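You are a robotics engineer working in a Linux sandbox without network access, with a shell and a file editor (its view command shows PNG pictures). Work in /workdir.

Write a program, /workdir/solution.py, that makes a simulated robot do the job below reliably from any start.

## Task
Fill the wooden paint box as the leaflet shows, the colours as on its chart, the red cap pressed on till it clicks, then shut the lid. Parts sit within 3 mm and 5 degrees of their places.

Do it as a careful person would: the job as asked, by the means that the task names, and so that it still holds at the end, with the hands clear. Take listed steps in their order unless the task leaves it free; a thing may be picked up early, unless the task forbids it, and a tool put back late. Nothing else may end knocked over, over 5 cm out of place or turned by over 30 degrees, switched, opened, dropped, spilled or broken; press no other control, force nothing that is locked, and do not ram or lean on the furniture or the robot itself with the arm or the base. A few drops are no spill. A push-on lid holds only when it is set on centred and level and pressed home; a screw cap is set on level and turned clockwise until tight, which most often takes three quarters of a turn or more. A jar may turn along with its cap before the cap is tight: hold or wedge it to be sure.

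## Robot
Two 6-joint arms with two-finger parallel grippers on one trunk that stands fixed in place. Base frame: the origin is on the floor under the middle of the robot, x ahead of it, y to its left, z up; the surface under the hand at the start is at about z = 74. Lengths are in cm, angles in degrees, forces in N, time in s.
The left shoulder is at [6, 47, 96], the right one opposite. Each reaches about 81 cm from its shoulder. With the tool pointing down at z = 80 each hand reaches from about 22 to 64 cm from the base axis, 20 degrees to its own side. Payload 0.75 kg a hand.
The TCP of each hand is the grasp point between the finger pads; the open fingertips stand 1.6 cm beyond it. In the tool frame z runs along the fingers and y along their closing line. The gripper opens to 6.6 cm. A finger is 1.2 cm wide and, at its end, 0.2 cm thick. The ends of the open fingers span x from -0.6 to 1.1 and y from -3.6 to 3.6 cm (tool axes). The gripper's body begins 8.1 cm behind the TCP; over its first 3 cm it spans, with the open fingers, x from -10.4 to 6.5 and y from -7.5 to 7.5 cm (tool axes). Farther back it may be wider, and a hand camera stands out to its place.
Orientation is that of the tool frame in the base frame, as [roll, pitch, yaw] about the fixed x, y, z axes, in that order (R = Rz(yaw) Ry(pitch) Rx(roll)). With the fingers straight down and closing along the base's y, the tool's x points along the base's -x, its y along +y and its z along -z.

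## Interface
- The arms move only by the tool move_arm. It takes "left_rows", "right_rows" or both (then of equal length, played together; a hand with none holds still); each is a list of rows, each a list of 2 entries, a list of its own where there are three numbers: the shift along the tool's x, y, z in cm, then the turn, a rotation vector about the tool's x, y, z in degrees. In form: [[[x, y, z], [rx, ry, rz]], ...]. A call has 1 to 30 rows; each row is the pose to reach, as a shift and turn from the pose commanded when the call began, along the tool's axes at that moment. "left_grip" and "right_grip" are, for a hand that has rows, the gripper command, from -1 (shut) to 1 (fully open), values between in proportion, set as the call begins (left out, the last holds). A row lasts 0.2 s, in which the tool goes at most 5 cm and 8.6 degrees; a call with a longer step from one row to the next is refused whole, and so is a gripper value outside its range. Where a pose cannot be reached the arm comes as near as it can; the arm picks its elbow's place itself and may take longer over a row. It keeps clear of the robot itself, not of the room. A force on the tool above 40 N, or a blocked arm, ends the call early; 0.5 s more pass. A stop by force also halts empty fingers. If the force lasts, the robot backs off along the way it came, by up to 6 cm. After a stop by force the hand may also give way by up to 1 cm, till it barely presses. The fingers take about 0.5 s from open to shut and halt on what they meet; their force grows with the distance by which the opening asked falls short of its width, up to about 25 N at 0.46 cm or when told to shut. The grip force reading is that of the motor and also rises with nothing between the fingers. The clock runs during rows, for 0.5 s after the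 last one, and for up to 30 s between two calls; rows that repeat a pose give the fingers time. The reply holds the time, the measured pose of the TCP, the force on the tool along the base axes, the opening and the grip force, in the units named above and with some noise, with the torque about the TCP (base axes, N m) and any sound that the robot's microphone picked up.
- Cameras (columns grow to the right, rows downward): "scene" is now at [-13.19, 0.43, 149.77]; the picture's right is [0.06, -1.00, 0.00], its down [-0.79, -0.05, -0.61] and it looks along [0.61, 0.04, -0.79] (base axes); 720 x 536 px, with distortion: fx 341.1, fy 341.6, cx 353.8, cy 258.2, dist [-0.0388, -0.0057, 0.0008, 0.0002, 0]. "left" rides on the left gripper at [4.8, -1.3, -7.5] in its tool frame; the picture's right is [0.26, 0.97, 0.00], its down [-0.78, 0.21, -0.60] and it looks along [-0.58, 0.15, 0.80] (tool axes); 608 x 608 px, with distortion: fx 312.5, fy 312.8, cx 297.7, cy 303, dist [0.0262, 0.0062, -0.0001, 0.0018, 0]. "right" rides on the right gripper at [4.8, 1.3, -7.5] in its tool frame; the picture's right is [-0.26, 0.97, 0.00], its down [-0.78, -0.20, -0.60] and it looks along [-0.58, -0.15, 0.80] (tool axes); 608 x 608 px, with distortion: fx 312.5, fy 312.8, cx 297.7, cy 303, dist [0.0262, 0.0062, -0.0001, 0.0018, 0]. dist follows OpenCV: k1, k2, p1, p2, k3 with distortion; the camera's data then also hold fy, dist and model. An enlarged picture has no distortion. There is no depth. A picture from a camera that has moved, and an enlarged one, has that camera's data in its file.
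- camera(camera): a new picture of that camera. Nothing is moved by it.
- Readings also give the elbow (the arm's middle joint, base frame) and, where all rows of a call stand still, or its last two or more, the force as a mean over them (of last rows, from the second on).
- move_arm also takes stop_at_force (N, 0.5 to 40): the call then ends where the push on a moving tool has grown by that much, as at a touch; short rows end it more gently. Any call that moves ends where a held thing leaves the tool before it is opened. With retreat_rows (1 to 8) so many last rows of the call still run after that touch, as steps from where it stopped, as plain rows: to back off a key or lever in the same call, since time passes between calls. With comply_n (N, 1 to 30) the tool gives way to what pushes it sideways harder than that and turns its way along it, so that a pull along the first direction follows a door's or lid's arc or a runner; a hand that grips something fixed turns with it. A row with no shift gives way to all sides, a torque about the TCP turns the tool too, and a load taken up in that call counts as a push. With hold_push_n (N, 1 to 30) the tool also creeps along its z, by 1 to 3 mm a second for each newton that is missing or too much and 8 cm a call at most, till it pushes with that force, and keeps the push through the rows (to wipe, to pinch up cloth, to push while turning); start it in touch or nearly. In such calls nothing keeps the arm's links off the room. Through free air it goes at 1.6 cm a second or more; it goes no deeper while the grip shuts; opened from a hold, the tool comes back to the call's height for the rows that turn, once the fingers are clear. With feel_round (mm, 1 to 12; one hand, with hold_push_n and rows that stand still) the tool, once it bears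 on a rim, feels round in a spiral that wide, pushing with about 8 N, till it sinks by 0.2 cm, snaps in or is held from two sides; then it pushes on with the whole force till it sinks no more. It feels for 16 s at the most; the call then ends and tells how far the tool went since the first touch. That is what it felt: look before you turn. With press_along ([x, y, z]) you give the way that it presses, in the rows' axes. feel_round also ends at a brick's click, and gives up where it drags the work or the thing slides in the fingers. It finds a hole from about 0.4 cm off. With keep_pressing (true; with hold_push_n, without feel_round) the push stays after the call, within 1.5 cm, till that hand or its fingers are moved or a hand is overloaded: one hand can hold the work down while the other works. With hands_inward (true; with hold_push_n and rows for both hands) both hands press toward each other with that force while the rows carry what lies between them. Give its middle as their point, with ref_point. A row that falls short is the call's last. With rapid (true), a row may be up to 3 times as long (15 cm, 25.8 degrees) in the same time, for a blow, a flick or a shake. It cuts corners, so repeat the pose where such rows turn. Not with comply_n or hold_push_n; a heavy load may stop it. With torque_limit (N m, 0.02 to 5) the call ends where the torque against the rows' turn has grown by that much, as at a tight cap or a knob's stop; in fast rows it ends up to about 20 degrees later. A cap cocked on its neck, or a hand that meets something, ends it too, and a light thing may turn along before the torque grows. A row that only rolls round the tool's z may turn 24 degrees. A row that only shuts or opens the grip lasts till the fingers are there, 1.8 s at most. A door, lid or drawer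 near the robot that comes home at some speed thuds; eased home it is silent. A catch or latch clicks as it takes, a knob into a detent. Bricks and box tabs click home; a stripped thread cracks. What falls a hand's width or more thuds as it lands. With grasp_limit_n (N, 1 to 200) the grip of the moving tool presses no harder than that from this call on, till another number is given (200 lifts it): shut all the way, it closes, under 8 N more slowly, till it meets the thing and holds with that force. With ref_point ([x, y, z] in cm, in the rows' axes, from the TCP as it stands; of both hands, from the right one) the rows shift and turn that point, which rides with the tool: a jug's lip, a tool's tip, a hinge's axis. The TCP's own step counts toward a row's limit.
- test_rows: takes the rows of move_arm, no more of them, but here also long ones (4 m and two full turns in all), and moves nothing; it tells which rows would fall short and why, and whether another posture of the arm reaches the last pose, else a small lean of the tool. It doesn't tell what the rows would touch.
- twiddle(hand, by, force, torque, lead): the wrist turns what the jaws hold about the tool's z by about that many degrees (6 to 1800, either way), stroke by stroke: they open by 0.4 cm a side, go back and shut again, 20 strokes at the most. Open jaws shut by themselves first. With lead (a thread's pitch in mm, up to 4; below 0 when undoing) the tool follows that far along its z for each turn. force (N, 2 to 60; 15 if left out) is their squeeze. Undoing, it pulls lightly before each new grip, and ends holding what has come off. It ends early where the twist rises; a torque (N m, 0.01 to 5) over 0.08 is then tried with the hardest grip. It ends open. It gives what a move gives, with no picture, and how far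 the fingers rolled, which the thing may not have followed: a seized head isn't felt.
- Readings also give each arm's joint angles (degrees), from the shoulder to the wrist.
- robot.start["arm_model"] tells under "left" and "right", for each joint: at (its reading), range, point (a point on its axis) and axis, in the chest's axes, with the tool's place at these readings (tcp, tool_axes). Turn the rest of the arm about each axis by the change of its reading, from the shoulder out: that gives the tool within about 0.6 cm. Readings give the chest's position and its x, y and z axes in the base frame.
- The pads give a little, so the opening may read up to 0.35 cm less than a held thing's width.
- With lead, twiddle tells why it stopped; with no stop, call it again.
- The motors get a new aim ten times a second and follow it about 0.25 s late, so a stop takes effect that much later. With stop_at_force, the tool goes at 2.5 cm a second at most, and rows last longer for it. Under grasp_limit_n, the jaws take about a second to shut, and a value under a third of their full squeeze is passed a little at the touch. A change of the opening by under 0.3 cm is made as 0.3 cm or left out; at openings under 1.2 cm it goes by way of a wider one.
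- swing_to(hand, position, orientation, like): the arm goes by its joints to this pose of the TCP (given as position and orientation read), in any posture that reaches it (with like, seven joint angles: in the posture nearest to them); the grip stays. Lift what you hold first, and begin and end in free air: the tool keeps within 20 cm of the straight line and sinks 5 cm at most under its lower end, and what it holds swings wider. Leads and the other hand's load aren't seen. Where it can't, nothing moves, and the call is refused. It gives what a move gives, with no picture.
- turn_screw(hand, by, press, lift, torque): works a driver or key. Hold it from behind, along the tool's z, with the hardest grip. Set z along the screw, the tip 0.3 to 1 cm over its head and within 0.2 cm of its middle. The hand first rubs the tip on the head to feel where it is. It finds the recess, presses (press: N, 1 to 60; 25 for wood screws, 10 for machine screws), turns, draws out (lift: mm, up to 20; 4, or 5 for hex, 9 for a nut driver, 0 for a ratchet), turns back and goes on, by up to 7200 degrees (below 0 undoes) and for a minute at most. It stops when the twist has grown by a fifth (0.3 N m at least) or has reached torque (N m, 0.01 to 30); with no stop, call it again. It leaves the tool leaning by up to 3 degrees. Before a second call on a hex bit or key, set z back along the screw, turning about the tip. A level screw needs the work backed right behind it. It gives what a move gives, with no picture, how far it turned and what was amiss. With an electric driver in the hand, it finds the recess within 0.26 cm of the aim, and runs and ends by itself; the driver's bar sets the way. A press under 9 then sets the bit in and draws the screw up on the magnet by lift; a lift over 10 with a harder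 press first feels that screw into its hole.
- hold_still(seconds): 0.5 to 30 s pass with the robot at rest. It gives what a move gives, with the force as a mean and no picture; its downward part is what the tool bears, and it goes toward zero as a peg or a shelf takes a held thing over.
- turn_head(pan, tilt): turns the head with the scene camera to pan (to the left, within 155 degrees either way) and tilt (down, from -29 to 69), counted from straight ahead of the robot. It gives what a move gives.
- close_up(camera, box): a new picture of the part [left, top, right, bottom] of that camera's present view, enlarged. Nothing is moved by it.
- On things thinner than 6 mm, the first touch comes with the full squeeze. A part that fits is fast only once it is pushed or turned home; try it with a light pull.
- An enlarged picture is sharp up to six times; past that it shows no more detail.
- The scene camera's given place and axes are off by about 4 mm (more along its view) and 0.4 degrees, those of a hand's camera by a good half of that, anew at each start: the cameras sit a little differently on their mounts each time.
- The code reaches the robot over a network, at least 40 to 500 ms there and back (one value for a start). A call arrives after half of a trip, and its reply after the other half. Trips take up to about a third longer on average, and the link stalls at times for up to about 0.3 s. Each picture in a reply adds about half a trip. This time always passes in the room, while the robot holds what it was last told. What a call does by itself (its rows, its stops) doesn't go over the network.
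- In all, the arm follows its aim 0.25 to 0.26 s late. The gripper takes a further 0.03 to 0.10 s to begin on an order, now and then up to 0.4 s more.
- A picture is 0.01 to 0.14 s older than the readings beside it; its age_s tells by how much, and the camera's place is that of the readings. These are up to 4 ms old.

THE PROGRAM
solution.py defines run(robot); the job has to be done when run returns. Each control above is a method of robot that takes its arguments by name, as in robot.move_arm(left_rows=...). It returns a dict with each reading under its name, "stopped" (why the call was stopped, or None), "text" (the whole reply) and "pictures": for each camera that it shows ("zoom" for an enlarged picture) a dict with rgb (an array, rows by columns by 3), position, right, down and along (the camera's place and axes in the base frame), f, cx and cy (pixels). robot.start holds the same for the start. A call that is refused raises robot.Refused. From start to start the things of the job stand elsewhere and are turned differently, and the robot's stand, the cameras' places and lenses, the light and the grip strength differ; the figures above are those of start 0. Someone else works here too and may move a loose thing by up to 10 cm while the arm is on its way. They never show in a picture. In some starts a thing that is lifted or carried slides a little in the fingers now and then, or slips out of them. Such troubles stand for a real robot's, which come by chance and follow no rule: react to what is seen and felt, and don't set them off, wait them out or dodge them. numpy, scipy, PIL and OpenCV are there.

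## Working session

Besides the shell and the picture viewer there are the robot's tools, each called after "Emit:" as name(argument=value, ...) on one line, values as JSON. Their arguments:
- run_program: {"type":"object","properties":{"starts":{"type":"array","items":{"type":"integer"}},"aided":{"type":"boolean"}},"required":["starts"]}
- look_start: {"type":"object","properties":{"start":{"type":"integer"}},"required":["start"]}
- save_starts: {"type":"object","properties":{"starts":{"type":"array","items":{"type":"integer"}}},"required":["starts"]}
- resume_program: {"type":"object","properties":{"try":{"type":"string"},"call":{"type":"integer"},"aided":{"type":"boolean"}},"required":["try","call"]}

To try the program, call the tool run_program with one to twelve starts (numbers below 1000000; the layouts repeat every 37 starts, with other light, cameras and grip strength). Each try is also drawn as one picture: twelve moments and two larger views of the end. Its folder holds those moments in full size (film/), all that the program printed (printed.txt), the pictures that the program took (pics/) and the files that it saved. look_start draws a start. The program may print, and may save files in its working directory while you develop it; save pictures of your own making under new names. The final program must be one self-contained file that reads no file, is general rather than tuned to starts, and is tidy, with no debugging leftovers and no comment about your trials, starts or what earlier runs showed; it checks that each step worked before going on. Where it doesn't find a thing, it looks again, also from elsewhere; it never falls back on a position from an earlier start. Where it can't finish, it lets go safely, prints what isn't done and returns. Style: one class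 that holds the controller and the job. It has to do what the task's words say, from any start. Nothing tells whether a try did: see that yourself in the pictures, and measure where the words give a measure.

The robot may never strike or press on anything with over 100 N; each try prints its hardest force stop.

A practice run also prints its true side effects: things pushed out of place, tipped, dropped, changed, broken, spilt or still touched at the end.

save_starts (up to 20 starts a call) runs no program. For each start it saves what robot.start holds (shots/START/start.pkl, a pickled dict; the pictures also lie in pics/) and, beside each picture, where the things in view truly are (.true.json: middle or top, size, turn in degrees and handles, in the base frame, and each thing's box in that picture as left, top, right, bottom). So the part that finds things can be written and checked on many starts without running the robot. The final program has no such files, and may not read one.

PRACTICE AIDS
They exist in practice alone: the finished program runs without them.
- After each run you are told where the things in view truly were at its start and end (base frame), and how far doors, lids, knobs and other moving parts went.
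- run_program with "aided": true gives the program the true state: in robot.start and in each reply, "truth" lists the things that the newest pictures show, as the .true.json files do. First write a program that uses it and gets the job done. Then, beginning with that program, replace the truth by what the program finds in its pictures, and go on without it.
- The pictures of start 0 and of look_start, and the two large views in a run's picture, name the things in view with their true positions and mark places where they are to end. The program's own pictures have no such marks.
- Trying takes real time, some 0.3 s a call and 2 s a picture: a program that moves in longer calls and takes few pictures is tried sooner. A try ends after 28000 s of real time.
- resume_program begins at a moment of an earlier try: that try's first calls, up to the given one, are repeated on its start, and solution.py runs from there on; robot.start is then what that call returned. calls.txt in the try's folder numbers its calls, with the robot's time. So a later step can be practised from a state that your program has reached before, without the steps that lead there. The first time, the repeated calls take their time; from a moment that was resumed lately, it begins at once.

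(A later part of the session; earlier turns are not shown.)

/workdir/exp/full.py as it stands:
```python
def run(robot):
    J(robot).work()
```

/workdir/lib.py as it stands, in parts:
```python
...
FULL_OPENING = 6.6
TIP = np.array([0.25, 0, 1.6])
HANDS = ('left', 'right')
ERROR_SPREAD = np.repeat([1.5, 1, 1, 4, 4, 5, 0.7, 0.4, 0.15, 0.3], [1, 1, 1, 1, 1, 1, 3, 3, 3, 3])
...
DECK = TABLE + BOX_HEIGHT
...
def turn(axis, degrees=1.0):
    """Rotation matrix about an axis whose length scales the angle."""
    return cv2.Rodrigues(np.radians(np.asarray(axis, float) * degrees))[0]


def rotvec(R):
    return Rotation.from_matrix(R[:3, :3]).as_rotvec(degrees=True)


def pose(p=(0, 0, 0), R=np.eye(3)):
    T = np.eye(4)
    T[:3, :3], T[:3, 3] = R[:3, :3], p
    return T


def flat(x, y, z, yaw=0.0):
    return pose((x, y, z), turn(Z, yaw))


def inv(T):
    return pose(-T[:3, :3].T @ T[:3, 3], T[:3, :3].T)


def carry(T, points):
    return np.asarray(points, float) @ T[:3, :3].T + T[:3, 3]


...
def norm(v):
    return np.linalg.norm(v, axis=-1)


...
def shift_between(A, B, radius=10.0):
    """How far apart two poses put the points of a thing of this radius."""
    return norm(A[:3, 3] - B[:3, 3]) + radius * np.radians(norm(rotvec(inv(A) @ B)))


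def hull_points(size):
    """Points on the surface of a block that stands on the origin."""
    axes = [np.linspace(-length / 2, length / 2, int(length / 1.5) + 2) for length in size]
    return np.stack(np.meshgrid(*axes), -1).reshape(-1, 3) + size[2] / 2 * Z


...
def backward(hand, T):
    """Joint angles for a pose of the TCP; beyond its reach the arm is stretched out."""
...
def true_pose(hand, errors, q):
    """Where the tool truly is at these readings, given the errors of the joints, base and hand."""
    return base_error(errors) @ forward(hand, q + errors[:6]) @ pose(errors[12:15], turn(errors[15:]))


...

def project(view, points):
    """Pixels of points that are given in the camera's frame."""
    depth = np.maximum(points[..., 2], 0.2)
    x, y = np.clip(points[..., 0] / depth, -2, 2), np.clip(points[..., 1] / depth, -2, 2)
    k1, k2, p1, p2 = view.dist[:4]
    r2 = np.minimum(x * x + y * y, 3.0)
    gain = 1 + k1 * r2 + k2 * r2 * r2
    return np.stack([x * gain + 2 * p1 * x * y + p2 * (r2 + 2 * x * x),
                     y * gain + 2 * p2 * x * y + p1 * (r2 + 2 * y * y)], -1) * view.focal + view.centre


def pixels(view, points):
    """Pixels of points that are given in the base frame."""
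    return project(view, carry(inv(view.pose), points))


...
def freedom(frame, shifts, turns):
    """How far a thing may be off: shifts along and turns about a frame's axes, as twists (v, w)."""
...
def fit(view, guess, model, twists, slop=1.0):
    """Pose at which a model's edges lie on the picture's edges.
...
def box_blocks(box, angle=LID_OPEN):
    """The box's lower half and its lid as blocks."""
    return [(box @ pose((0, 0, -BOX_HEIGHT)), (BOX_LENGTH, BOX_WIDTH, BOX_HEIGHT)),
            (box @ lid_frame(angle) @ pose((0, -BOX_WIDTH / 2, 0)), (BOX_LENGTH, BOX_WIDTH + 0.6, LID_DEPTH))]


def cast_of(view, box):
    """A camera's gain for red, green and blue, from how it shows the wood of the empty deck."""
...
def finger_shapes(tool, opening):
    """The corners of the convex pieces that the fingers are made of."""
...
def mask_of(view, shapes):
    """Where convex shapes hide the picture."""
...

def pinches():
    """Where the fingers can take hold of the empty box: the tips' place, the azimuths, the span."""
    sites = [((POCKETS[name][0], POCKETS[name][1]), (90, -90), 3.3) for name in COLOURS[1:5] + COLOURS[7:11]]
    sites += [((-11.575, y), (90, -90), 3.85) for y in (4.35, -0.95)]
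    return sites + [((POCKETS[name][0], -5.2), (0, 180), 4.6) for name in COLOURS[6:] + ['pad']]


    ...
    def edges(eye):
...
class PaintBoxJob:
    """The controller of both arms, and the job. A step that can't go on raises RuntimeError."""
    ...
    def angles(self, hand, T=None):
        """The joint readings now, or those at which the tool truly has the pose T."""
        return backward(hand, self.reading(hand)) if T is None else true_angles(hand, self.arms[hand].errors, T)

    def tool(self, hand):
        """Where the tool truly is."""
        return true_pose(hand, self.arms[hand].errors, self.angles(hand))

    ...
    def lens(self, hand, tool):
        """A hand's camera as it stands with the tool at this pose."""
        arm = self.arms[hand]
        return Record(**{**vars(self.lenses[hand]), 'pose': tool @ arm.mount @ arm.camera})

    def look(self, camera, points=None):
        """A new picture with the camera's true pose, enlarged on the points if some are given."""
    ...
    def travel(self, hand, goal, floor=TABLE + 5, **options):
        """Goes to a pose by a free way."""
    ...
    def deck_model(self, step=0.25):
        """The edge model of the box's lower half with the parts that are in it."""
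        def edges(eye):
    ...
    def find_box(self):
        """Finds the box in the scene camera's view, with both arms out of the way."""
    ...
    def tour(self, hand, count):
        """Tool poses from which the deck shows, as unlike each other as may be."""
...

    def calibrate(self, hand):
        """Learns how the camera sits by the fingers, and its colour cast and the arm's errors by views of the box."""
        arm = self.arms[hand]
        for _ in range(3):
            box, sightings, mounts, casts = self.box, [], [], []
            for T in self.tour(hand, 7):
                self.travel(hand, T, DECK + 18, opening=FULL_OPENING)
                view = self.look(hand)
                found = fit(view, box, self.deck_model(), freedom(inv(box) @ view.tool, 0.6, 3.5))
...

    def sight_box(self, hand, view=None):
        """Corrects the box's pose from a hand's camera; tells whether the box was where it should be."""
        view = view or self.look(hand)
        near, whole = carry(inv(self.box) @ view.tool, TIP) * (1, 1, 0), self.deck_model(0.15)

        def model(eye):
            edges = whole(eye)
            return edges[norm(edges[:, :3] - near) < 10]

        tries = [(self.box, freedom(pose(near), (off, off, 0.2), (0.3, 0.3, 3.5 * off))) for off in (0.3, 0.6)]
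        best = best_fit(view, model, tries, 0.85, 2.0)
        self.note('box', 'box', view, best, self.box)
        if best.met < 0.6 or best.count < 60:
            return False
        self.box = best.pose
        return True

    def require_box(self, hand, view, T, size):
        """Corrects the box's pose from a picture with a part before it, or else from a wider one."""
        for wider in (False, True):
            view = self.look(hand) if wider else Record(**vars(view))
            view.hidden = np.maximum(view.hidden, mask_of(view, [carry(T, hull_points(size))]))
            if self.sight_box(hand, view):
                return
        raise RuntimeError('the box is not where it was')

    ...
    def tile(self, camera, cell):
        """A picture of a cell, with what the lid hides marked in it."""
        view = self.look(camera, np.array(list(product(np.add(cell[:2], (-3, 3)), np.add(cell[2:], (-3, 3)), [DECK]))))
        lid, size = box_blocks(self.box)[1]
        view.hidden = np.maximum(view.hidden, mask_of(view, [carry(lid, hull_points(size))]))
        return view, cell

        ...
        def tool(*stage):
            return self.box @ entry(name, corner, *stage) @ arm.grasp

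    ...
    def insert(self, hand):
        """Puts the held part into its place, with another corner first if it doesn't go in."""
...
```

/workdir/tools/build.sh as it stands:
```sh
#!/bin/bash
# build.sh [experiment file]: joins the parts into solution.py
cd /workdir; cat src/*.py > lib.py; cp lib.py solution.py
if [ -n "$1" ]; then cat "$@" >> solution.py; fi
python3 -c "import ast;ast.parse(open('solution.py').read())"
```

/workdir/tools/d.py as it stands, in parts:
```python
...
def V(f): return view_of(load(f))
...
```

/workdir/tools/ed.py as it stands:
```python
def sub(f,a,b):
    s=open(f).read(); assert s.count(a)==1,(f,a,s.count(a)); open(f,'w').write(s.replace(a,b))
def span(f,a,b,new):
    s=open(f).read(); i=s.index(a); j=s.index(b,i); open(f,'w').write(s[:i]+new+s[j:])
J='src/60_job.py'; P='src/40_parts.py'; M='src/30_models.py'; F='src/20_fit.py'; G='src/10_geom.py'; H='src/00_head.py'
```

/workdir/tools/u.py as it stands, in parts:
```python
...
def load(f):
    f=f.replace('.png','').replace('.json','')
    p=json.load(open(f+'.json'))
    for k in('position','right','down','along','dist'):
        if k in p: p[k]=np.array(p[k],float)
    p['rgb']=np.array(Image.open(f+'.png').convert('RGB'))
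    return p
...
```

Emit:
run_program(starts=[1017,1035,1000,1003,1005,1022])

```text
start 1017: the program ran to its end; ended at 1055 s after 703 calls; force stops 0; side effects: none; picture: runs/041_start1017/film.png
truly, at the start (base frame, cm): wooden paint box middle [40.5, 4.3, 74.8], turned -103.0 degrees; yellow paint pan middle [32.1, 26.2, 75.2], turned -92.0 degrees; orange paint pan middle [41.0, 32.0, 75.2], turned 171.0 degrees; red paint pan middle [45.9, 26.2, 75.2], turned -88.0 degrees; pink paint pan middle [30.1, 36.3, 75.2], turned 19.0 degrees; purple paint pan middle [45.9, 37.8, 75.2], turned -95.0 degrees; blue paint pan middle [54.9, 35.5, 75.2], turned 19.0 degrees; teal paint pan middle [29.4, 44.5, 74.8], turned 121.0 degrees; green paint pan middle [39.0, 26.2, 75.2], turned -90.0 degrees; beige paint pan middle [52.8, 26.2, 75.2], turned -86.0 degrees; brown paint pan middle [48.7, 44.6, 74.8], turned -60.0 degrees; grey paint pan middle [45.9, 32.0, 75.2], turned -83.0 degrees; black paint pan middle [40.2, 38.4, 75.2], turned 173.0 degrees; mixing dish middle [47.1, -28.2, 75.6], turned -179.0 degrees; lifting pad middle [47.2, -38.3, 74.9], turned -57.0 degrees; water pot middle [37.8, -31.9, 75.8], turned -55.0 degrees
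truly, at the end (base frame, cm): wooden paint box middle [38.3, 1.8, 74.8], turned -95.0 degrees; yellow paint pan middle [43.7, 12.7, 75.7], turned 85.0 degrees; orange paint pan middle [43.4, 9.7, 75.7], turned 85.0 degrees; red paint pan middle [43.2, 6.9, 75.7], turned -95.0 degrees; pink paint pan middle [42.9, 4.0, 75.7], turned 85.0 degrees; purple paint pan middle [42.6, 1.1, 75.7], turned 85.0 degrees; blue paint pan middle [42.3, -1.8, 75.7], turned -95.0 degrees; teal paint pan middle [38.4, 13.2, 75.7], turned -95.0 degrees; green paint pan middle [38.2, 10.2, 75.7], turned 85.0 degrees; beige paint pan middle [37.9, 7.4, 75.7], turned -95.0 degrees; brown paint pan middle [37.6, 4.5, 75.7], turned 84.0 degrees; grey paint pan middle [37.4, 1.6, 75.7], turned 84.0 degrees; black paint pan middle [37.1, -1.3, 75.7], turned -96.0 degrees; mixing dish middle [41.8, -7.7, 75.7], turned -95.0 degrees; water pot cap middle [36.7, -5.1, 76.7], turned 97.0 degrees; blue sieve middle [53.5, -52.7, 75.5], turned -120.0 degrees
The paint box is filled and shut.

start 1035: the program ran to its end; ended at 1354 s after 861 calls; force stops 0; side effects: none; picture: runs/041_start1035/film.png
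truly, at the start (base frame, cm): wooden paint box middle [44.7, -13.2, 74.8], turned -89.0 degrees; yellow paint pan middle [41.1, 9.6, 75.2], turned -94.0 degrees; orange paint pan middle [66.1, 29.1, 74.8], turned 61.0 degrees; red paint pan middle [54.8, 9.0, 75.2], turned -90.0 degrees; pink paint pan middle [41.3, 15.4, 75.2], turned -95.0 degrees; purple paint pan middle [55.3, 20.6, 75.2], turned -97.0 degrees; blue paint pan middle [63.1, 17.3, 75.2], turned 58.0 degrees; teal paint pan middle [48.2, 15.1, 75.2], turned -90.0 degrees; green paint pan middle [48.0, 9.3, 75.2], turned -92.0 degrees; beige paint pan middle [61.7, 8.7, 75.2], turned -88.0 degrees; brown paint pan middle [48.4, 20.9, 75.2], turned -92.0 degrees; grey paint pan middle [55.1, 14.8, 75.2], turned -86.0 degrees; black paint pan middle [41.5, 21.2, 75.2], turned -96.0 degrees; mixing dish middle [50.0, -35.0, 75.6], turned -90.0 degrees; lifting pad middle [44.9, -52.0, 74.9], turned -42.0 degrees; water pot middle [39.5, -39.7, 75.8], turned -63.0 degrees
truly, at the end (base frame, cm): wooden paint box middle [43.3, -13.8, 74.8], turned -93.0 degrees; yellow paint pan middle [48.3, -2.7, 75.7], turned -93.0 degrees; orange paint pan middle [48.2, -5.6, 75.7], turned 87.0 degrees; red paint pan middle [48.0, -8.5, 75.7], turned -93.0 degrees; pink paint pan middle [47.9, -11.4, 75.7], turned -93.0 degrees; purple paint pan middle [47.7, -14.3, 75.7], turned -92.0 degrees; teal paint pan middle [43.0, -2.4, 75.7], turned -93.0 degrees; green paint pan middle [42.8, -5.3, 75.7], turned -93.0 degrees; beige paint pan middle [42.7, -8.2, 75.7], turned -92.0 degrees; brown paint pan middle [42.6, -11.1, 75.7], turned -93.0 degrees; grey paint pan middle [42.4, -14.1, 75.7], turned -93.0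 degrees; black paint pan middle [42.3, -17.0, 75.7], turned 87.0 degrees; mixing dish middle [47.3, -23.0, 75.7], turned 87.0 degrees; travel brush middle [38.1, -9.0, 75.5], turned -4.0 degrees; gum vial middle [37.5, -22.4, 75.8], turned -3.0 degrees; water pot cap middle [42.2, -20.8, 76.7], turned 33.0 degrees
The paint box is filled and shut.

start 1000: the program ran to its end; ended at 1011 s after 686 calls; force stops 0; side effects: none; picture: runs/041_start1000/film.png
truly, at the start (base frame, cm): wooden paint box middle [48.2, -6.7, 74.8], turned -151.0 degrees; yellow paint pan middle [36.7, 15.4, 75.2], turned -94.0 degrees; orange paint pan middle [63.5, 31.7, 74.8], turned -154.0 degrees; red paint pan middle [50.5, 14.8, 75.2], turned -90.0 degrees; pink paint pan middle [36.9, 21.2, 75.2], turned -96.0 degrees; purple paint pan middle [50.9, 20.0, 75.2], turned 5.0 degrees; blue paint pan middle [57.9, 26.1, 75.2], turned -89.0 degrees; teal paint pan middle [43.8, 20.9, 75.2], turned -90.0 degrees; green paint pan middle [43.6, 15.1, 75.2], turned -92.0 degrees; beige paint pan middle [57.3, 14.5, 75.2], turned -88.0 degrees; brown paint pan middle [49.3, 34.2, 74.8], turned -66.0 degrees; grey paint pan middle [42.6, 25.9, 75.2], turned 138.0 degrees; black paint pan middle [37.2, 27.0, 75.2], turned -97.0 degrees; mixing dish middle [44.4, -32.9, 75.6], turned -60.0 degrees; lifting pad middle [48.5, -44.9, 75.5], turned 39.0 degrees; water pot middle [34.4, -39.1, 75.8], turned 156.0 degrees
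truly, at the end (base frame, cm): wooden paint box middle [38.9, -3.6, 74.8], turned -94.0 degrees; yellow paint pan middle [44.2, 7.4, 75.7], turned 85.0 degrees; orange paint pan middle [44.0, 4.5, 75.7], turned -94.0 degrees; red paint pan middle [43.7, 1.6, 75.7], turned -94.0 degrees; pink paint pan middle [43.6, -1.3, 75.7], turned 86.0 degrees; purple paint pan middle [43.4, -4.2, 75.7], turned -94.0 degrees; blue paint pan middle [43.1, -7.0, 75.7], turned -94.0 degrees; teal paint pan middle [38.9, 7.8, 75.7], turned -95.0 degrees; green paint pan middle [38.7, 4.9, 75.7], turned -94.0 degrees; beige paint pan middle [38.5, 2.0, 75.7], turned -95.0 degrees; brown paint pan middle [38.2, -0.9, 75.7], turned -94.0 degrees; grey paint pan middle [38.1, -3.8, 75.7], turned -94.0 degrees; mixing dish middle [42.7, -12.9, 75.7], turned 86.0 degrees; sundries board middle [47.5, -34.0, 74.8], turned -90.0 degrees; blue sieve middle [58.5, -62.7, 75.5], turned -120.0 degrees; red sieve middle [58.5, -73.5, 75.5], turned -69.0 degrees
The paint box is filled and shut.

start 1003: the program ran to its end; ended at 1237 s after 734 calls; force stops 0; side effects: none; picture: runs/041_start1003/film.png
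truly, at the start (base frame, cm): wooden paint box middle [41.9, -1.2, 74.8], turned -143.0 degrees; yellow paint pan middle [32.1, 21.2, 75.2], turned -92.0 degrees; orange paint pan middle [52.8, 27.0, 75.2], turned -90.0 degrees; red paint pan middle [45.9, 21.2, 75.2], turned -88.0 degrees; pink paint pan middle [32.1, 27.0, 75.2], turned -93.0 degrees; purple paint pan middle [56.4, 39.4, 74.8], turned 165.0 degrees; blue paint pan middle [41.5, 32.7, 75.2], turned 177.0 degrees; teal paint pan middle [52.6, 33.3, 75.2], turned -25.0 degrees; green paint pan middle [39.0, 21.2, 75.2], turned -90.0 degrees; beige paint pan middle [52.8, 21.2, 75.2], turned -86.0 degrees; brown paint pan middle [45.9, 34.2, 75.2], turned -24.0 degrees; grey paint pan middle [45.9, 27.0, 75.2], turned -83.0 degrees; black paint pan middle [58.8, 24.8, 74.8], turned 174.0 degrees; mixing dish middle [35.6, -32.3, 75.6], turned 61.0 degrees; lifting pad middle [48.2, -39.9, 75.4], turned -177.0 degrees; water pot middle [39.4, -24.7, 75.8], turned -180.0 degrees
truly, at the end (base frame, cm): wooden paint box middle [38.8, 3.5, 74.8], turned -96.0 degrees; yellow paint pan middle [44.5, 14.2, 75.7], turned 84.0 degrees; orange paint pan middle [44.1, 11.3, 75.7], turned 84.0 degrees; red paint pan middle [43.8, 8.4, 75.7], turned -96.0 degrees; pink paint pan middle [43.5, 5.5, 75.7], turned 84.0 degrees; purple paint pan middle [43.1, 2.7, 75.7], turned 84.0 degrees; blue paint pan middle [42.8, -0.2, 75.7], turned -97.0 degrees; teal paint pan middle [39.1, 14.9, 75.7], turned 84.0 degrees; green paint pan middle [38.8, 12.0, 75.7], turned 84.0 degrees; beige paint pan middle [38.5, 9.0, 75.7], turned -96.0 degrees; brown paint pan middle [38.2, 6.2, 75.7], turned 83.0 degrees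; grey paint pan middle [37.9, 3.3, 75.7], turned -96.0 degrees; black paint pan middle [37.5, 0.4, 75.7], turned 83.0 degrees; mixing dish middle [42.1, -6.1, 75.7], turned 84.0 degrees; blue sieve middle [53.5, -57.7, 75.5], turned -120.0 degrees; red sieve middle [53.5, -68.5, 75.5], turned -69.0 degrees
Trying again: the green is not where it was.
The paint box is filled and shut.

start 1005: the program ran to its end; ended at 1075 s after 731 calls; force stops 0; side effects: none; picture: runs/041_start1005/film.png
truly, at the start (base frame, cm): wooden paint box middle [42.1, 3.2, 74.8], turned -6.0 degrees; yellow paint pan middle [35.2, 24.2, 75.2], turned -90.0 degrees; orange paint pan middle [55.6, 30.7, 75.2], turned -88.0 degrees; red paint pan middle [48.9, 24.7, 75.2], turned -86.0 degrees; pink paint pan middle [35.0, 30.0, 75.2], turned -91.0 degrees; purple paint pan middle [48.5, 36.3, 75.2], turned -93.0 degrees; blue paint pan middle [55.4, 36.5, 75.2], turned -84.0 degrees; teal paint pan middle [41.8, 30.2, 75.2], turned -86.0 degrees; green paint pan middle [42.0, 24.4, 75.2], turned -88.0 degrees; beige paint pan middle [55.8, 24.9, 75.2], turned -84.0 degrees; brown paint pan middle [41.6, 36.0, 75.2], turned -87.0 degrees; grey paint pan middle [33.5, 35.6, 75.2], turned -36.0 degrees; black paint pan middle [54.2, 44.5, 74.8], turned 20.0 degrees; mixing dish middle [32.8, -21.0, 75.6], turned 46.0 degrees; lifting pad middle [42.6, -20.8, 75.7], turned 69.0 degrees; water pot middle [40.5, -35.1, 75.4], turned -159.0 degrees
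truly, at the end (base frame, cm): wooden paint box middle [38.7, 3.5, 74.8], turned -96.0 degrees; yellow paint pan middle [44.1, 14.4, 75.7], turned 84.0 degrees; orange paint pan middle [43.8, 11.5, 75.7], turned 84.0 degrees; red paint pan middle [43.5, 8.6, 75.7], turned -96.0 degrees; pink paint pan middle [43.3, 5.7, 75.7], turned 84.0 degrees; purple paint pan middle [43.0, 2.8, 75.7], turned -96.0 degrees; blue paint pan middle [42.7, -0.1, 75.7], turned -96.0 degrees; teal paint pan middle [38.9, 14.9, 75.7], turned 84.0 degrees; green paint pan middle [38.6, 12.0, 75.7], turned -96.0 degrees; beige paint pan middle [38.4, 9.1, 75.7], turned -96.0 degrees; brown paint pan middle [38.0, 6.2, 75.7], turned 84.0 degrees; grey paint pan middle [37.8, 3.3, 75.7], turned 84.0 degrees; black paint pan middle [37.4, 0.4, 75.7], turned -96.0 degrees; mixing dish middle [42.1, -5.9, 75.7], turned 84.0 degrees; water pot cap middle [37.1, -3.4, 76.7], turned 39.0 degrees; blue sieve middle [53.5, -52.7, 75.5], turned -120.0 degrees
The paint box is filled and shut.

start 1022: the program ran to its end; ended at 189 s after 78 calls; force stops 0; side effects: none; picture: runs/041_start1022/film.png
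truly, at the start (base frame, cm): wooden paint box middle [49.1, -6.3, 74.8], turned -73.0 degrees; yellow paint pan middle [32.2, 16.2, 75.2], turned -92.0 degrees; orange paint pan middle [45.8, 22.1, 75.2], turned 159.0 degrees; red paint pan middle [46.0, 16.2, 75.2], turned -88.0 degrees; pink paint pan middle [32.2, 22.0, 75.2], turned -93.0 degrees; purple paint pan middle [46.0, 27.8, 75.2], turned -95.0 degrees; blue paint pan middle [44.6, 34.5, 74.8], turned -70.0 degrees; teal paint pan middle [30.7, 34.1, 74.8], turned -3.0 degrees; green paint pan middle [39.1, 16.2, 75.2], turned -90.0 degrees; beige paint pan middle [52.9, 16.2, 75.2], turned -86.0 degrees; brown paint pan middle [52.8, 28.8, 75.2], turned -12.0 degrees; grey paint pan middle [38.8, 26.5, 75.2], turned 134.0 degrees; black paint pan middle [26.2, 29.1, 74.8], turned -7.0 degrees; mixing dish middle [43.5, -40.5, 75.6], turned 101.0 degrees; lifting pad middle [25.7, -31.0, 75.3], turned -171.0 degrees; water pot middle [35.1, -44.9, 75.5], turned -146.0 degrees
truly, at the end (base frame, cm): wooden paint box middle [49.1, -6.3, 74.8], turned -73.0 degrees; yellow paint pan middle [32.2, 16.2, 75.2], turned -92.0 degrees; orange paint pan middle [45.8, 22.1, 75.2], turned 159.0 degrees; red paint pan middle [46.0, 16.2, 75.2], turned -88.0 degrees; pink paint pan middle [32.2, 22.0, 75.2], turned -93.0 degrees; purple paint pan middle [46.0, 27.8, 75.2], turned -95.0 degrees; blue paint pan middle [44.6, 34.5, 74.8], turned -70.0 degrees; teal paint pan middle [30.7, 34.1, 74.8], turned -3.0 degrees; green paint pan middle [39.1, 16.2, 75.2], turned -90.0 degrees; beige paint pan middle [52.9, 16.2, 75.2], turned -86.0 degrees; brown paint pan middle [52.8, 28.8, 75.2], turned -12.0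 degrees; grey paint pan middle [38.8, 26.5, 75.2], turned 134.0 degrees; black paint pan middle [26.2, 29.1, 74.8], turned -7.0 degrees; mixing dish middle [43.5, -40.5, 75.6], turned 101.0 degrees; lifting pad middle [25.7, -31.0, 75.3], turned -171.0 degrees; water pot middle [35.1, -44.9, 75.5], turned -146.0 degrees
Stopped: the left arm could not be calibrated.
Not done: putting in the yellow, putting in the orange, putting in the red, putting in the pink, putting in the purple, putting in the blue, putting in the teal, putting in the green, putting in the beige, putting in the brown, putting in the grey, putting in the black, putting in the pot, putting in the pad, putting in the dish, putting in the cap, putting in the vial, putting in the brush, hearing the cap click, shutting the lid.
```

```bash
cd /workdir; cat runs/041_start1022/log.txt; ls runs/041_start1022/pics | head -80 | tr '\n' ' '
```

```text
  10.7 #6 room box [49.64 -7.42 75.7 ] [  0.    0.  -73.8] {'front': np.float64(25.33333333333335), 'right': np.float64(-24.752120863645104), 'left': np.float64(11.581212469688488)}
000_left.json 000_left.png 000_right.json 000_right.png 000_scene.json 000_scene.png 007_zoom.json 007_zoom.png 008_scene.json 008_scene.png 014_left.json 014_left.png 018_left.json 018_left.png 022_left.json 022_left.png 026_left.json 026_left.png 030_left.json 030_left.png 034_left.json 034_left.png 038_left.json 038_left.png 041_zoom.json 041_zoom.png 046_left.json 046_left.png 050_left.json 050_left.png 054_left.json 054_left.png 058_left.json 058_left.png 062_left.json 062_left.png 066_left.json 066_left.png 070_left.json 070_left.png 072_zoom.json 072_zoom.png 078_left.json 078_left.png 082_left.json 082_left.png 085_left.json 085_left.png 089_left.json 089_left.png 093_left.json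 093_left.png 096_left.json 096_left.png 100_left.json 100_left.png 102_zoom.json 102_zoom.png 
```

View /workdir/runs/041_start1022/film.png

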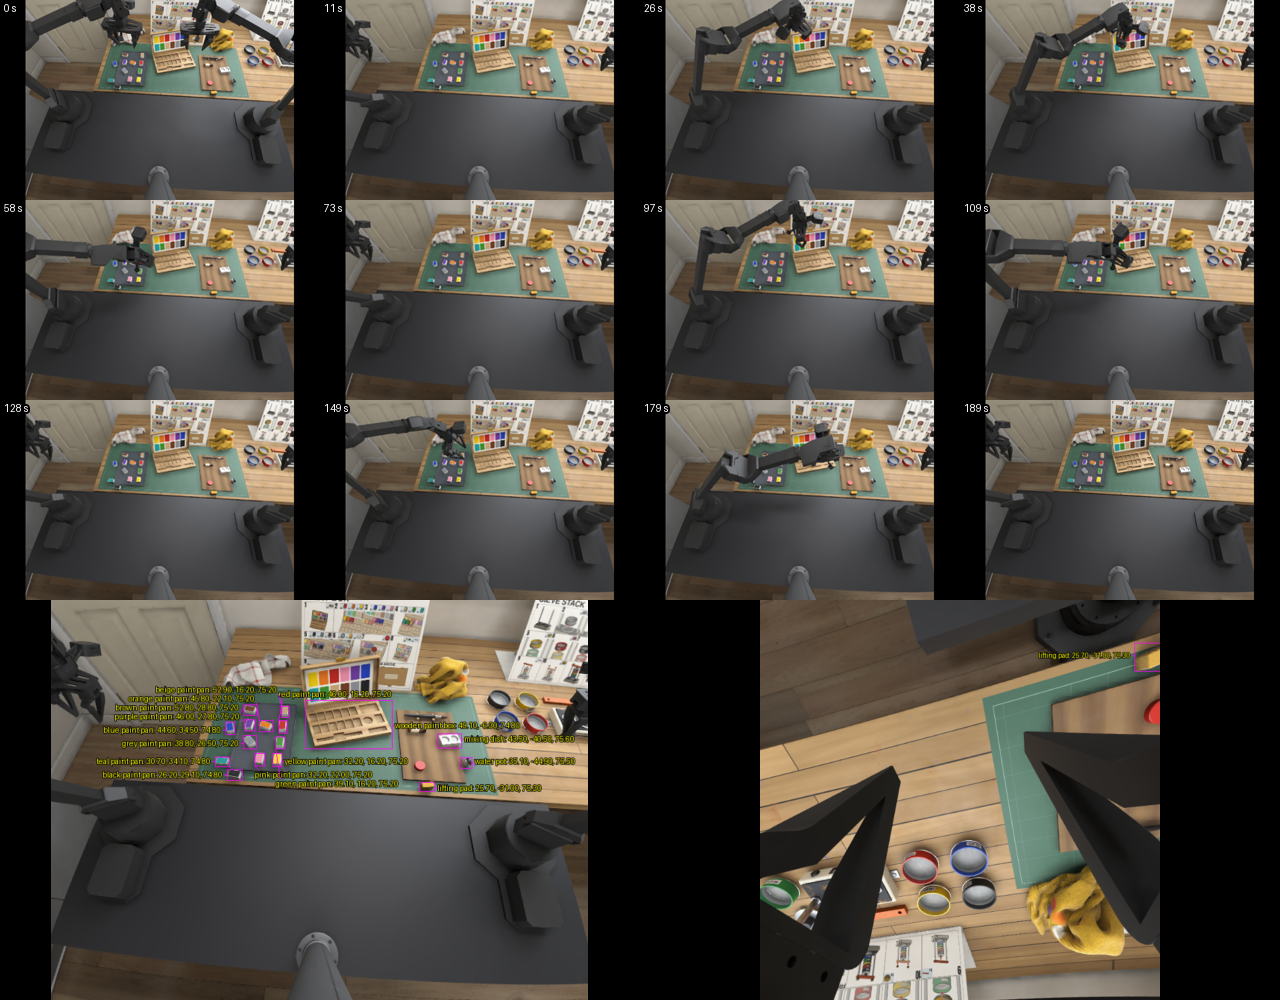

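```bash
cd /workdir; cat tools/d.py; cat > /tmp/c.py <<'EOF'
import sys; sys.path.insert(0,'tools')
from d import *
import pickle,glob
class R: start=pickle.load(open('shots/1022/start.pkl','rb'))
j=PaintBoxJob(R()); j.box=box=flat(49.64,-7.42,75.7,-73.8); hand='left'; arm=j.arms[hand]
ims=[]
for f in sorted(glob.glob('runs/041_start1022/pics/*_left.png'))[1:]:
    view=V(f[:-4]); view.angles=backward(hand,view.pose@inv(arm.camera)); view.tool=true_pose(hand,arm.errors,view.angles); view.pose=view.tool@arm.mount@arm.camera
    view.hidden=mask_of(view,finger_shapes(view.tool,6.6))
    found=fit(view,box,j.deck_model(),freedom(inv(box)@view.tool,0.6,3.5))
    im=view.image.clip(0,255).astype(np.uint8)[...,::-1].copy()
    for p,h in zip(pixels(view,carry(found.pose,found.edges[:,:3])),found.hit): cv2.circle(im,tuple(int(x) for x in np.rint(p)),1,(0,255,0) if h else (0,0,255),-1)
    for p in pixels(view,carry(box,found.edges[:,:3])): cv2.circle(im,tuple(int(x) for x in np.rint(p)),1,(255,0,0),-1)
    d=inv(view.tool)@found.pose@inv(box)@view.tool
    view.pose, view.hidden = arm.camera, 0 * view.hidden
    fingers = fit(view, np.eye(4), finger_edges, freedom(arm.camera, (0.17, 0.17, 0.25), 0.25))
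    print(f[-12:],view.angles.round(0),'met %.2f'%found.met,d[:3,3].round(1),rotvec(d).round(1),'fingers %.2f'%fingers.met,fingers.pose[:3,3].round(2))
    ims.append(im)
cv2.imwrite('/tmp/a.png',np.vstack([np.hstack([cv2.resize(i,(400,400),interpolation=cv2.INTER_AREA) for i in ims[k:k+4]]) for k in (0,4)]))
EOF
python3 /tmp/c.py
```

```text
import sys; sys.path[:0]=['/workdir','/workdir/tools']
from u import load, save, json, pickle, Image
from lib import *
import time, glob, os
def V(f): return view_of(load(f))
def draw(view,res,im=None,sc=1):
    if im is None: im=cv2.resize(view.image,None,fx=sc,fy=sc,interpolation=cv2.INTER_CUBIC).clip(0,255).astype(np.uint8)
    if hasattr(res,'edges'):
        uv=pixels(view,carry(res.pose,res.edges[:,:3]))
        for p,h in zip(uv,res.hit): cv2.circle(im,tuple(int(a) for a in np.rint(((p+.5)*sc-.5)*8)),8,(0,255,0) if h else (255,0,0),-1,cv2.LINE_AA,3)
    return im
def sheet(ims,n,f='view/a.png',sc=1):
    if sc!=1: ims=[cv2.resize(a,None,fx=sc,fy=sc,interpolation=cv2.INTER_AREA) for a in ims]
    H=max(a.shape[0] for a in ims);W=max(a.shape[1] for a in ims); n=min(n,len(ims))
    o=np.zeros((-(-len(ims)//n)*H,n*W,3),np.uint8)
    for i,a in enumerate(ims): o[i//n*H:i//n*H+a.shape[0],i%n*W:i%n*W+a.shape[1]]=np.clip(a,0,255)
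    save(f,o)
def show(T): return f"{T[:3,3]} rot {rotvec(T)}"
def HV(run,n,hand,st,opening=6.6):
    v=V(glob.glob(f'runs/{run}/pics/{n:03d}_*.png')[0][:-4]); arm=st['arms'][hand]
    v.angles=backward(hand,v.pose@inv(arm.camera)); v.tool=true_pose(hand,arm.errors,v.angles); v.pose=v.tool@arm.mount@arm.camera
    v.hidden=mask_of(v,finger_shapes(v.tool,opening)); return v
import lib; lib.show=show
014_left.png [  50.   38.   44.   -7.   85. -164.] met 1.00 [-1.5 -2.  -0.2] [ -3.1  -5.2 -10. ] fingers 0.99 [ 0.16 -0.23 -0.25]
018_left.png [  26.   37.   57.   40.   88. -100.] met 0.66 [-0.6  1.3 -0.9] [ 2.  -5.2 -9.6] fingers 0.98 [ 0.16 -0.22 -0.25]
022_left.png [ 51.  49.  30.  -5.  94. -42.] met 0.65 [-0.2  0.7  0. ] [ 5.8  0.  -9.5] fingers 0.99 [ 0.16 -0.23 -0.24]
026_left.png [ 47.  10. 102.  27.  38. -39.] met 0.68 [-0.7  0.5  0.4] [  3.5   1.4 -12.6] fingers 1.00 [ 0.16 -0.23 -0.26]
030_left.png [47. 17. 84. 13. 65. 72.] met 0.63 [-0.1 -1.2 -0.1] [ -2.4   4.  -11.3] fingers 0.96 [ 0.16 -0.24 -0.25]
034_left.png [ 65.   1. 113. -35.  43.  78.] met 0.46 [-1.7  0.2  1.4] [ -1.9   4.1 -12.8] fingers 1.00 [ 0.16 -0.24 -0.25]
038_left.png [ 70.  52.  26. -16.  93. 104.] met 0.39 [-1.2  0.5  0.9] [-7.  -2.7 -9. ] fingers 0.96 [ 0.16 -0.24 -0.25]
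046_left.png [  47.   24.   74.   -1.   69. -127.] met 1.00 [-0.2 -2.6 -0.5] [  0.6  -5.2 -11.1] fingers 0.99 [ 0.16 -0.23 -0.25]
050_left.png [ 36.  10. 105.  45.  45. -92.] met 0.59 [-1.1  1.2 -0.5] [  4.   -0.5 -12.5] fingers 0.98 [ 0.16 -0.22 -0.25]
054_left.png [ 48.  41.  42.   7.  88. -27.] met 0.65 [-0.6  0.5 -0.2] [ 5.4  1.3 -9.9] fingers 0.98 [ 0.16 -0.23 -0.26]
058_left.png [45.  9. 98.  8. 46.  6.] met 0.95 [ 1.6  1.4 -0.7] [  2.1   3.7 -12.3] fingers 0.96 [ 0.16 -0.24 -0.26]
062_left.png [ 67.  10. 100. -28.  36.  60.] met 0.23 [-0.2  0.  -0. ] [ 0.6 -1.  -2.4] fingers 0.93 [ 0.16 -0.24 -0.26]
066_left.png [ 76.  44.  44. -35.  87.  86.] met 1.00 [-0.   2.6  0.7] [-4.2  4.5 -9.5] fingers 1.00 [ 0.16 -0.24 -0.25]
070_left.png [ 49.  37.  54.  11.  73. 102.] met 0.91 [-1.4  1.2 -1. ] [ -4.    2.9 -10.9] fingers 0.94 [ 0.16 -0.24 -0.24]
078_left.png [  37.   47.   33.    8.   91. -154.] met 0.98 [-0.8 -2.  -0.7] [-2.4 -4.8 -9.9] fingers 0.98 [ 0.16 -0.23 -0.24]
082_left.png [ 38.   6. 106.  40.  50. -67.] met 0.71 [-1.3  0.5 -0. ] [  3.8  -1.4 -12. ] fingers 0.96 [ 0.15 -0.22 -0.24]
085_left.png [ 52.  21.  81. -12.  67. -43.] met 0.66 [-0.   0.5  0.1] [  5.7   0.9 -11. ] fingers 1.00 [ 0.16 -0.23 -0.25]
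089_left.png [ 45.  42.  43.  16. 110.  -5.] met 0.43 [-0.9  0.5 -0.4] [ 6.3 -1.6 -5. ] fingers 0.99 [ 0.16 -0.23 -0.25]
093_left.png [ 63.  11. 101. -18.  31.  49.] met 0.25 [ 0.8 -0.9 -0. ] [-0.6 -4.  -4.4] fingers 0.94 [ 0.16 -0.24 -0.26]
096_left.png [46. 27. 70.  9. 70. 53.] met 0.65 [-0.5 -0.7  0. ] [ -0.2   4.9 -10.9] fingers 0.97 [ 0.15 -0.24 -0.24]
100_left.png [ 74.  48.  29. -22.  96.  94.] met 1.00 [-0.8  2.2  0.2] [-4.5  3.7 -9.1] fingers 0.96 [ 0.15 -0.24 -0.24]
```

```bash
cd /workdir; cat > /tmp/e3.py <<'EOF'
import sys; sys.path.insert(0,'tools')
from ed import *
s=open(J).read()
a=s.index("    def calibrate(self, hand):"); b=s.index("    def sight_box(self")
new='''    def learn_errors(self, hand, views, box):
        """Learns how the camera sits by the fingers, and its colour cast and the arm's errors by views of the box.

        The errors that the plainest views show help to make out the others. Tells whether enough views agree.
        """
        arm = self.arms[hand]
        fingers = [fit(altered(view, pose=arm.camera, hidden=0 * view.hidden), np.eye(4), finger_edges,
                       freedom(arm.camera, (0.17, 0.17, 0.25), 0.25)) for view in views]
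        mounts = [np.r_[found.pose[:3, 3], rotvec(found.pose)] for found in fingers if found.met > 0.7]
        if not mounts:
            return False
        middle = np.median(mounts, 0)
        mount, errors, sightings = inv(pose(middle[:3], turn(middle[3:]))), arm.errors, []

        def camera(view, errors):
            return true_pose(hand, errors, view.angles) @ mount @ arm.camera

        def misses(errors):
            poses = [inv(box) @ camera(view, errors) @ inv(view.pose) @ found.pose for view, found in sightings]
            return np.array([np.r_[T[:3, 3] / 0.08, rotvec(T) / 0.2] for T in poses])

        for off in (4, 7, 2, 1):
            views = [altered(view, pose=camera(view, errors)) for view in views]
            fits = [fit(view, box, self.deck_model(), freedom(inv(box) @ view.tool, off / 7, off)) for view in views]
            least = max(0.6, 0.85 * max(found.met for found in fits))
            sightings = [(view, found) for view, found in zip(views, fits) if found.met > least]
            if sightings:
                errors = least_squares(lambda e: np.r_[misses(e).ravel(), e / ERROR_SPREAD], errors,
                                       loss='soft_l1', f_scale=2).x
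            agreeing = (np.abs(misses(errors)).reshape(-1, 6).max(1) < 3).sum()
            if agreeing == len(views):
                break
        self.note('calib', hand, off, agreeing, np.array([found.met for found in fits]), errors)
        if agreeing >= 5:
            arm.errors, arm.mount = errors, mount
            self.lenses[hand].cast = np.median([cast_of(view, found.pose) for view, found in sightings], 0)
        return agreeing >= 5

    def calibrate(self, hand):
        """Takes a hand round over the box till its views tell where the hand truly is."""
        for _ in range(4):
            box, views = self.box, []
            for T in self.tour(hand, 7):
                self.travel(hand, T, DECK + 18, opening=FULL_OPENING)
                views.append(self.look(hand))
            self.find_box()
            if shift_between(box, self.box) < 0.5 and self.learn_errors(hand, views, box):
                return
        raise RuntimeError(f'the {hand} arm could not be calibrated')

'''
open(J,'w').write(s[:a]+new+s[b:])
sub(J,"return Record(**{**vars(self.lenses[hand]), 'pose': tool @ arm.mount @ arm.camera})","return altered(self.lenses[hand], pose=tool @ arm.mount @ arm.camera)")
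sub(J,"""            view = self.look(hand) if wider else Record(**vars(view))
            view.hidden = np.maximum(view.hidden, mask_of(view, [carry(T, hull_points(size))]))
            if self.sight_box(hand, view):""","""            view = self.look(hand) if wider else view
            if self.sight_box(hand, masked(view, T, size)):""")
sub(J,"""        lid, size = box_blocks(self.box)[1]
        view.hidden = np.maximum(view.hidden, mask_of(view, [carry(lid, hull_points(size))]))
        return view, cell""","""        return masked(view, *box_blocks(self.box)[1]), cell""")
sub(F,"""def project(view, points):""",'''def altered(view, **changes):
    return Record(**{**vars(view), **changes})


def project(view, points):''')
sub(M,"""def pinches():""",'''def masked(view, T, size):
    """The picture with what a block hides marked in it."""
    return altered(view, hidden=np.maximum(view.hidden, mask_of(view, [carry(T, hull_points(size))])))


def pinches():''')
EOF
python3 /tmp/e3.py; tools/build.sh exp/common.py exp/full.py
cat > tools/cal.py <<'EOF'
from d import *
import re
from multiprocessing import Pool
class R: start=pickle.load(open('shots/1022/start.pkl','rb'))
class K(PaintBoxJob):
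    def note(s,*a): s.last=a
np.set_printoptions(precision=2,suppress=True,linewidth=200)
def one(job):
    run,big=job
    class R: start=dict(pickle.load(open('shots/1022/start.pkl','rb')))
    j=K(R()); out=[]
    l=[x for x in open(f'runs/{run}/log.txt') if ' room box' in x]
    a=[float(x) for x in re.findall(r'-?\d+\.?\d*(?:e-?\d+)?',l[0].split('room box')[1].split('{')[0])]; j.box=box=pose(a[:3],turn(a[3:6]))
    rng=np.random.default_rng(hash(run[-2:])%1000)
    for hand in HANDS:
        arm=j.arms[hand]; fs=sorted(glob.glob(f'runs/{run}/pics/0??_{hand}.png'))[1:8]
        if len(fs)<7: continue
        st=sorted(glob.glob(f'runs/{run}/state_*_ready.pkl')); old=None
        if st: A=pickle.load(open(st[0],'rb'))['arms'][hand]; old=A.errors; arm.camera=A.camera
        views=[]; extra=np.zeros(6)
        if big and old is not None: extra[3:]=old[3:6]-rng.choice([-1,1],3)*(9,8,14)
        for f in fs:
            view=V(f[:-4]); view.angles=backward(hand,view.pose@inv(arm.camera)); view.hidden=mask_of(altered(view,pose=arm.camera),finger_shapes(np.eye(4),6.6))
            view.angles=view.angles+extra
            view.tool=true_pose(hand,arm.errors,view.angles); view.pose=view.tool@arm.mount@arm.camera
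            views.append(view)
        t=time.time(); ok=j.learn_errors(hand,views,box)
        dev=np.nan if old is None else max(norm(carry(true_pose(hand,old,v.angles-extra),TIP)-carry(true_pose(hand,j.last[-1],v.angles),TIP)) for v in views)
        print(run,hand,ok,*j.last[2:5],j.last[-1][3:6],'dev %.2f t %.1f'%(dev,time.time()-t),flush=True)
if __name__=='__main__':
    cv2.setNumThreads(1)
    runs=[(r,int(sys.argv[1])) for r in sorted(os.listdir('runs')) if r[:3] in sys.argv[2:]]
    with Pool(2) as p: p.map(one,runs,1)
EOF
python3 tools/cal.py 0 040 041; echo; python3 tools/cal.py 1 040 041
```

```text
040_start1008 left True 4 7 [1.   0.97 0.95 0.95 0.96 0.94 0.93] [ 2.09 -2.2  -1.9 ] dev 0.01 t 4.2
040_start1014 left True 7 7 [1.   1.   0.9  0.96 0.99 0.91 1.  ] [-4.04  0.78  1.09] dev 0.01 t 7.4
040_start1008 right True 4 7 [1.   1.   0.96 0.99 0.99 0.98 0.96] [-0.76 -1.1   0.42] dev 0.01 t 4.3
040_start1014 right True 7 7 [0.99 0.97 0.99 0.9  0.98 0.88 0.98] [-2.79 -4.78  1.84] dev 0.10 t 8.3
040_start1016 left True 7 7 [0.96 0.97 0.99 0.99 1.   0.99 1.  ] [-5.96 -0.4   1.12] dev 0.04 t 8.5
040_start1017 left True 4 7 [0.99 1.   1.   1.   1.   1.   0.98] [ 0.11  0.69 -1.81] dev 0.01 t 4.8
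040_start1017 right True 4 7 [0.94 0.97 0.89 0.98 0.93 1.   0.92] [-0.44 -1.8   0.16] dev 0.01 t 4.5
040_start1016 right True 7 7 [1.   1.   0.89 1.   1.   0.99 0.99] [ 1.28  0.83 -2.73] dev 0.02 t 8.5
040_start1035 left True 4 7 [1.   0.98 0.97 1.   1.   1.   0.98] [-1.54 -1.5   2.29] dev 0.01 t 4.4
040_start208 left True 7 7 [1.   0.98 1.   0.99 0.99 1.   1.  ] [-3.95 -3.79 -8.14] dev 0.05 t 8.5
040_start1035 right True 4 7 [0.96 0.99 1.   1.   1.   1.   0.99] [-0.27  0.66 -2.18] dev 0.01 t 4.6
041_start1000 left True 4 7 [1. 1. 1. 1. 1. 1. 1.] [-0.68 -1.47 -3.21] dev 0.01 t 5.7
040_start208 right True 7 7 [1.   1.   1.   1.   1.   1.   0.99] [ 0.45  2.09 -0.82] dev 0.22 t 8.9
041_start1000 right True 4 7 [0.97 1.   0.94 0.95 0.98 0.98 0.95] [0.39 1.03 1.15] dev 0.01 t 4.5
041_start1003 left True 4 7 [0.99 1.   1.   1.   1.   0.97 0.97] [-0.67 -1.48  0.92] dev 0.01 t 4.7
041_start1005 left True 4 7 [1.   0.99 0.97 1.   1.   0.97 0.99] [ 0.07 -1.66  1.09] dev 0.01 t 4.3
041_start1003 right True 4 7 [0.99 0.98 0.98 0.97 0.96 0.9  1.  ] [ 2.61 -1.69  1.37] dev 0.01 t 4.4
041_start1017 left True 4 7 [0.98 1.   1.   1.   1.   1.   0.98] [ 0.11  0.69 -1.8 ] dev 0.01 t 4.4
041_start1005 right True 7 7 [0.99 1.   0.99 0.98 1.   0.99 0.96] [ 2.15  2.23 -1.48] dev 0.08 t 7.8
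041_start1017 right True 4 7 [0.93 0.97 0.86 0.99 0.93 1.   0.92] [-0.42 -1.79  0.15] dev 0.01 t 4.7
041_start1022 left True 7 7 [1.   0.96 1.   1.   0.99 0.98 1.  ] [-4.01 -3.81 -7.96] dev nan t 9.7
041_start1035 left True 4 7 [1.   0.99 0.97 1.   1.   1.   0.99] [-1.55 -1.5   2.3 ] dev 0.01 t 5.3
041_start1035 right True 4 7 [0.96 0.99 1.   1.   1.   1.   0.99] [-0.27  0.66 -2.2 ] dev 0.01 t 2.7

040_start1008 left True 2 7 [0.99 0.97 0.96 0.95 0.97 0.95 0.93] [ 9.    7.99 13.98] dev 0.05 t 12.4
040_start1014 left False 1 0 [0.21 0.3  0.24 0.23 0.26 0.25 0.19] [0. 0. 0.] dev 4.33 t 14.1
040_start1008 right True 2 7 [1.   1.   0.96 0.99 0.99 0.98 0.96] [ 9.    8.   13.97] dev 0.02 t 10.7
040_start1014 right False 1 0 [0.14 0.18 0.16 0.2  0.17 0.17 0.18] [0. 0. 0.] dev 6.41 t 12.6
040_start1016 left False 1 0 [0.27 0.19 0.13 0.17 0.17 0.1  0.09] [0. 0. 0.] dev 7.60 t 12.4
040_start1017 left True 2 7 [0.99 1.   1.   1.   1.   1.   0.98] [-9.   -8.   13.94] dev 0.02 t 11.0
040_start1016 right True 2 7 [1.   1.   0.89 1.   1.   0.99 0.99] [ 9.   -8.   13.94] dev 0.02 t 11.0
040_start1017 right True 2 7 [0.94 0.97 0.89 0.98 0.93 1.   0.92] [ 8.99 -8.   13.94] dev 0.02 t 10.0
040_start208 left True 2 7 [1.   0.98 1.   0.99 0.99 1.   1.  ] [ 8.97  7.97 14.08] dev 0.04 t 11.5
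040_start1035 left False 1 0 [0.18 0.23 0.23 0.22 0.19 0.18 0.22] [0. 0. 0.] dev 5.91 t 13.5
040_start208 right True 2 7 [1.   1.   1.   1.   1.   1.   0.99] [ 9.02  7.95 14.06] dev 0.21 t 10.6
040_start1035 right True 2 7 [0.96 0.99 1.   1.   1.   1.   0.99] [ 9.   -7.99 13.94] dev 0.01 t 10.2
041_start1000 left True 7 7 [1. 1. 1. 1. 1. 1. 1.] [ 8.99  8.   13.93] dev 0.02 t 8.8
041_start1003 left True 7 7 [0.99 1.   1.   1.   1.   0.98 0.97] [-9.    8.   13.95] dev 0.01 t 8.7
041_start1000 right True 2 7 [0.97 1.   0.94 0.95 0.97 0.98 0.95] [ 9.    7.99 13.96] dev 0.02 t 10.2
041_start1003 right False 1 0 [0.15 0.18 0.17 0.18 0.13 0.18 0.17] [0. 0. 0.] dev 4.94 t 12.1
041_start1005 left True 2 7 [1.   0.99 0.97 1.   1.   0.96 0.99] [ -9.     7.99 -13.92] dev 0.01 t 10.8
041_start1017 left True 2 7 [0.98 1.   1.   1.   1.   1.   0.98] [-9.01 -7.99 13.98] dev 0.10 t 10.9
041_start1005 right True 2 7 [0.99 1.   0.99 0.98 1.   0.99 0.96] [ 8.97  8.   14.  ] dev 0.09 t 10.4
041_start1017 right False 1 0 [0.23 0.22 0.25 0.22 0.18 0.24 0.16] [0. 0. 0.] dev 4.45 t 12.6
041_start1022 left True 7 7 [1.   0.96 1.   1.   0.99 0.98 1.  ] [-4.01 -3.81 -7.96] dev nan t 8.4
041_start1035 left False 1 0 [0.19 0.24 0.22 0.23 0.21 0.17 0.24] [0. 0. 0.] dev 5.89 t 8.0
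041_start1035 right True 2 7 [0.96 0.99 1.   1.   1.   1.   0.99] [ 9.   -7.99 13.93] dev 0.02 t 5.0
```

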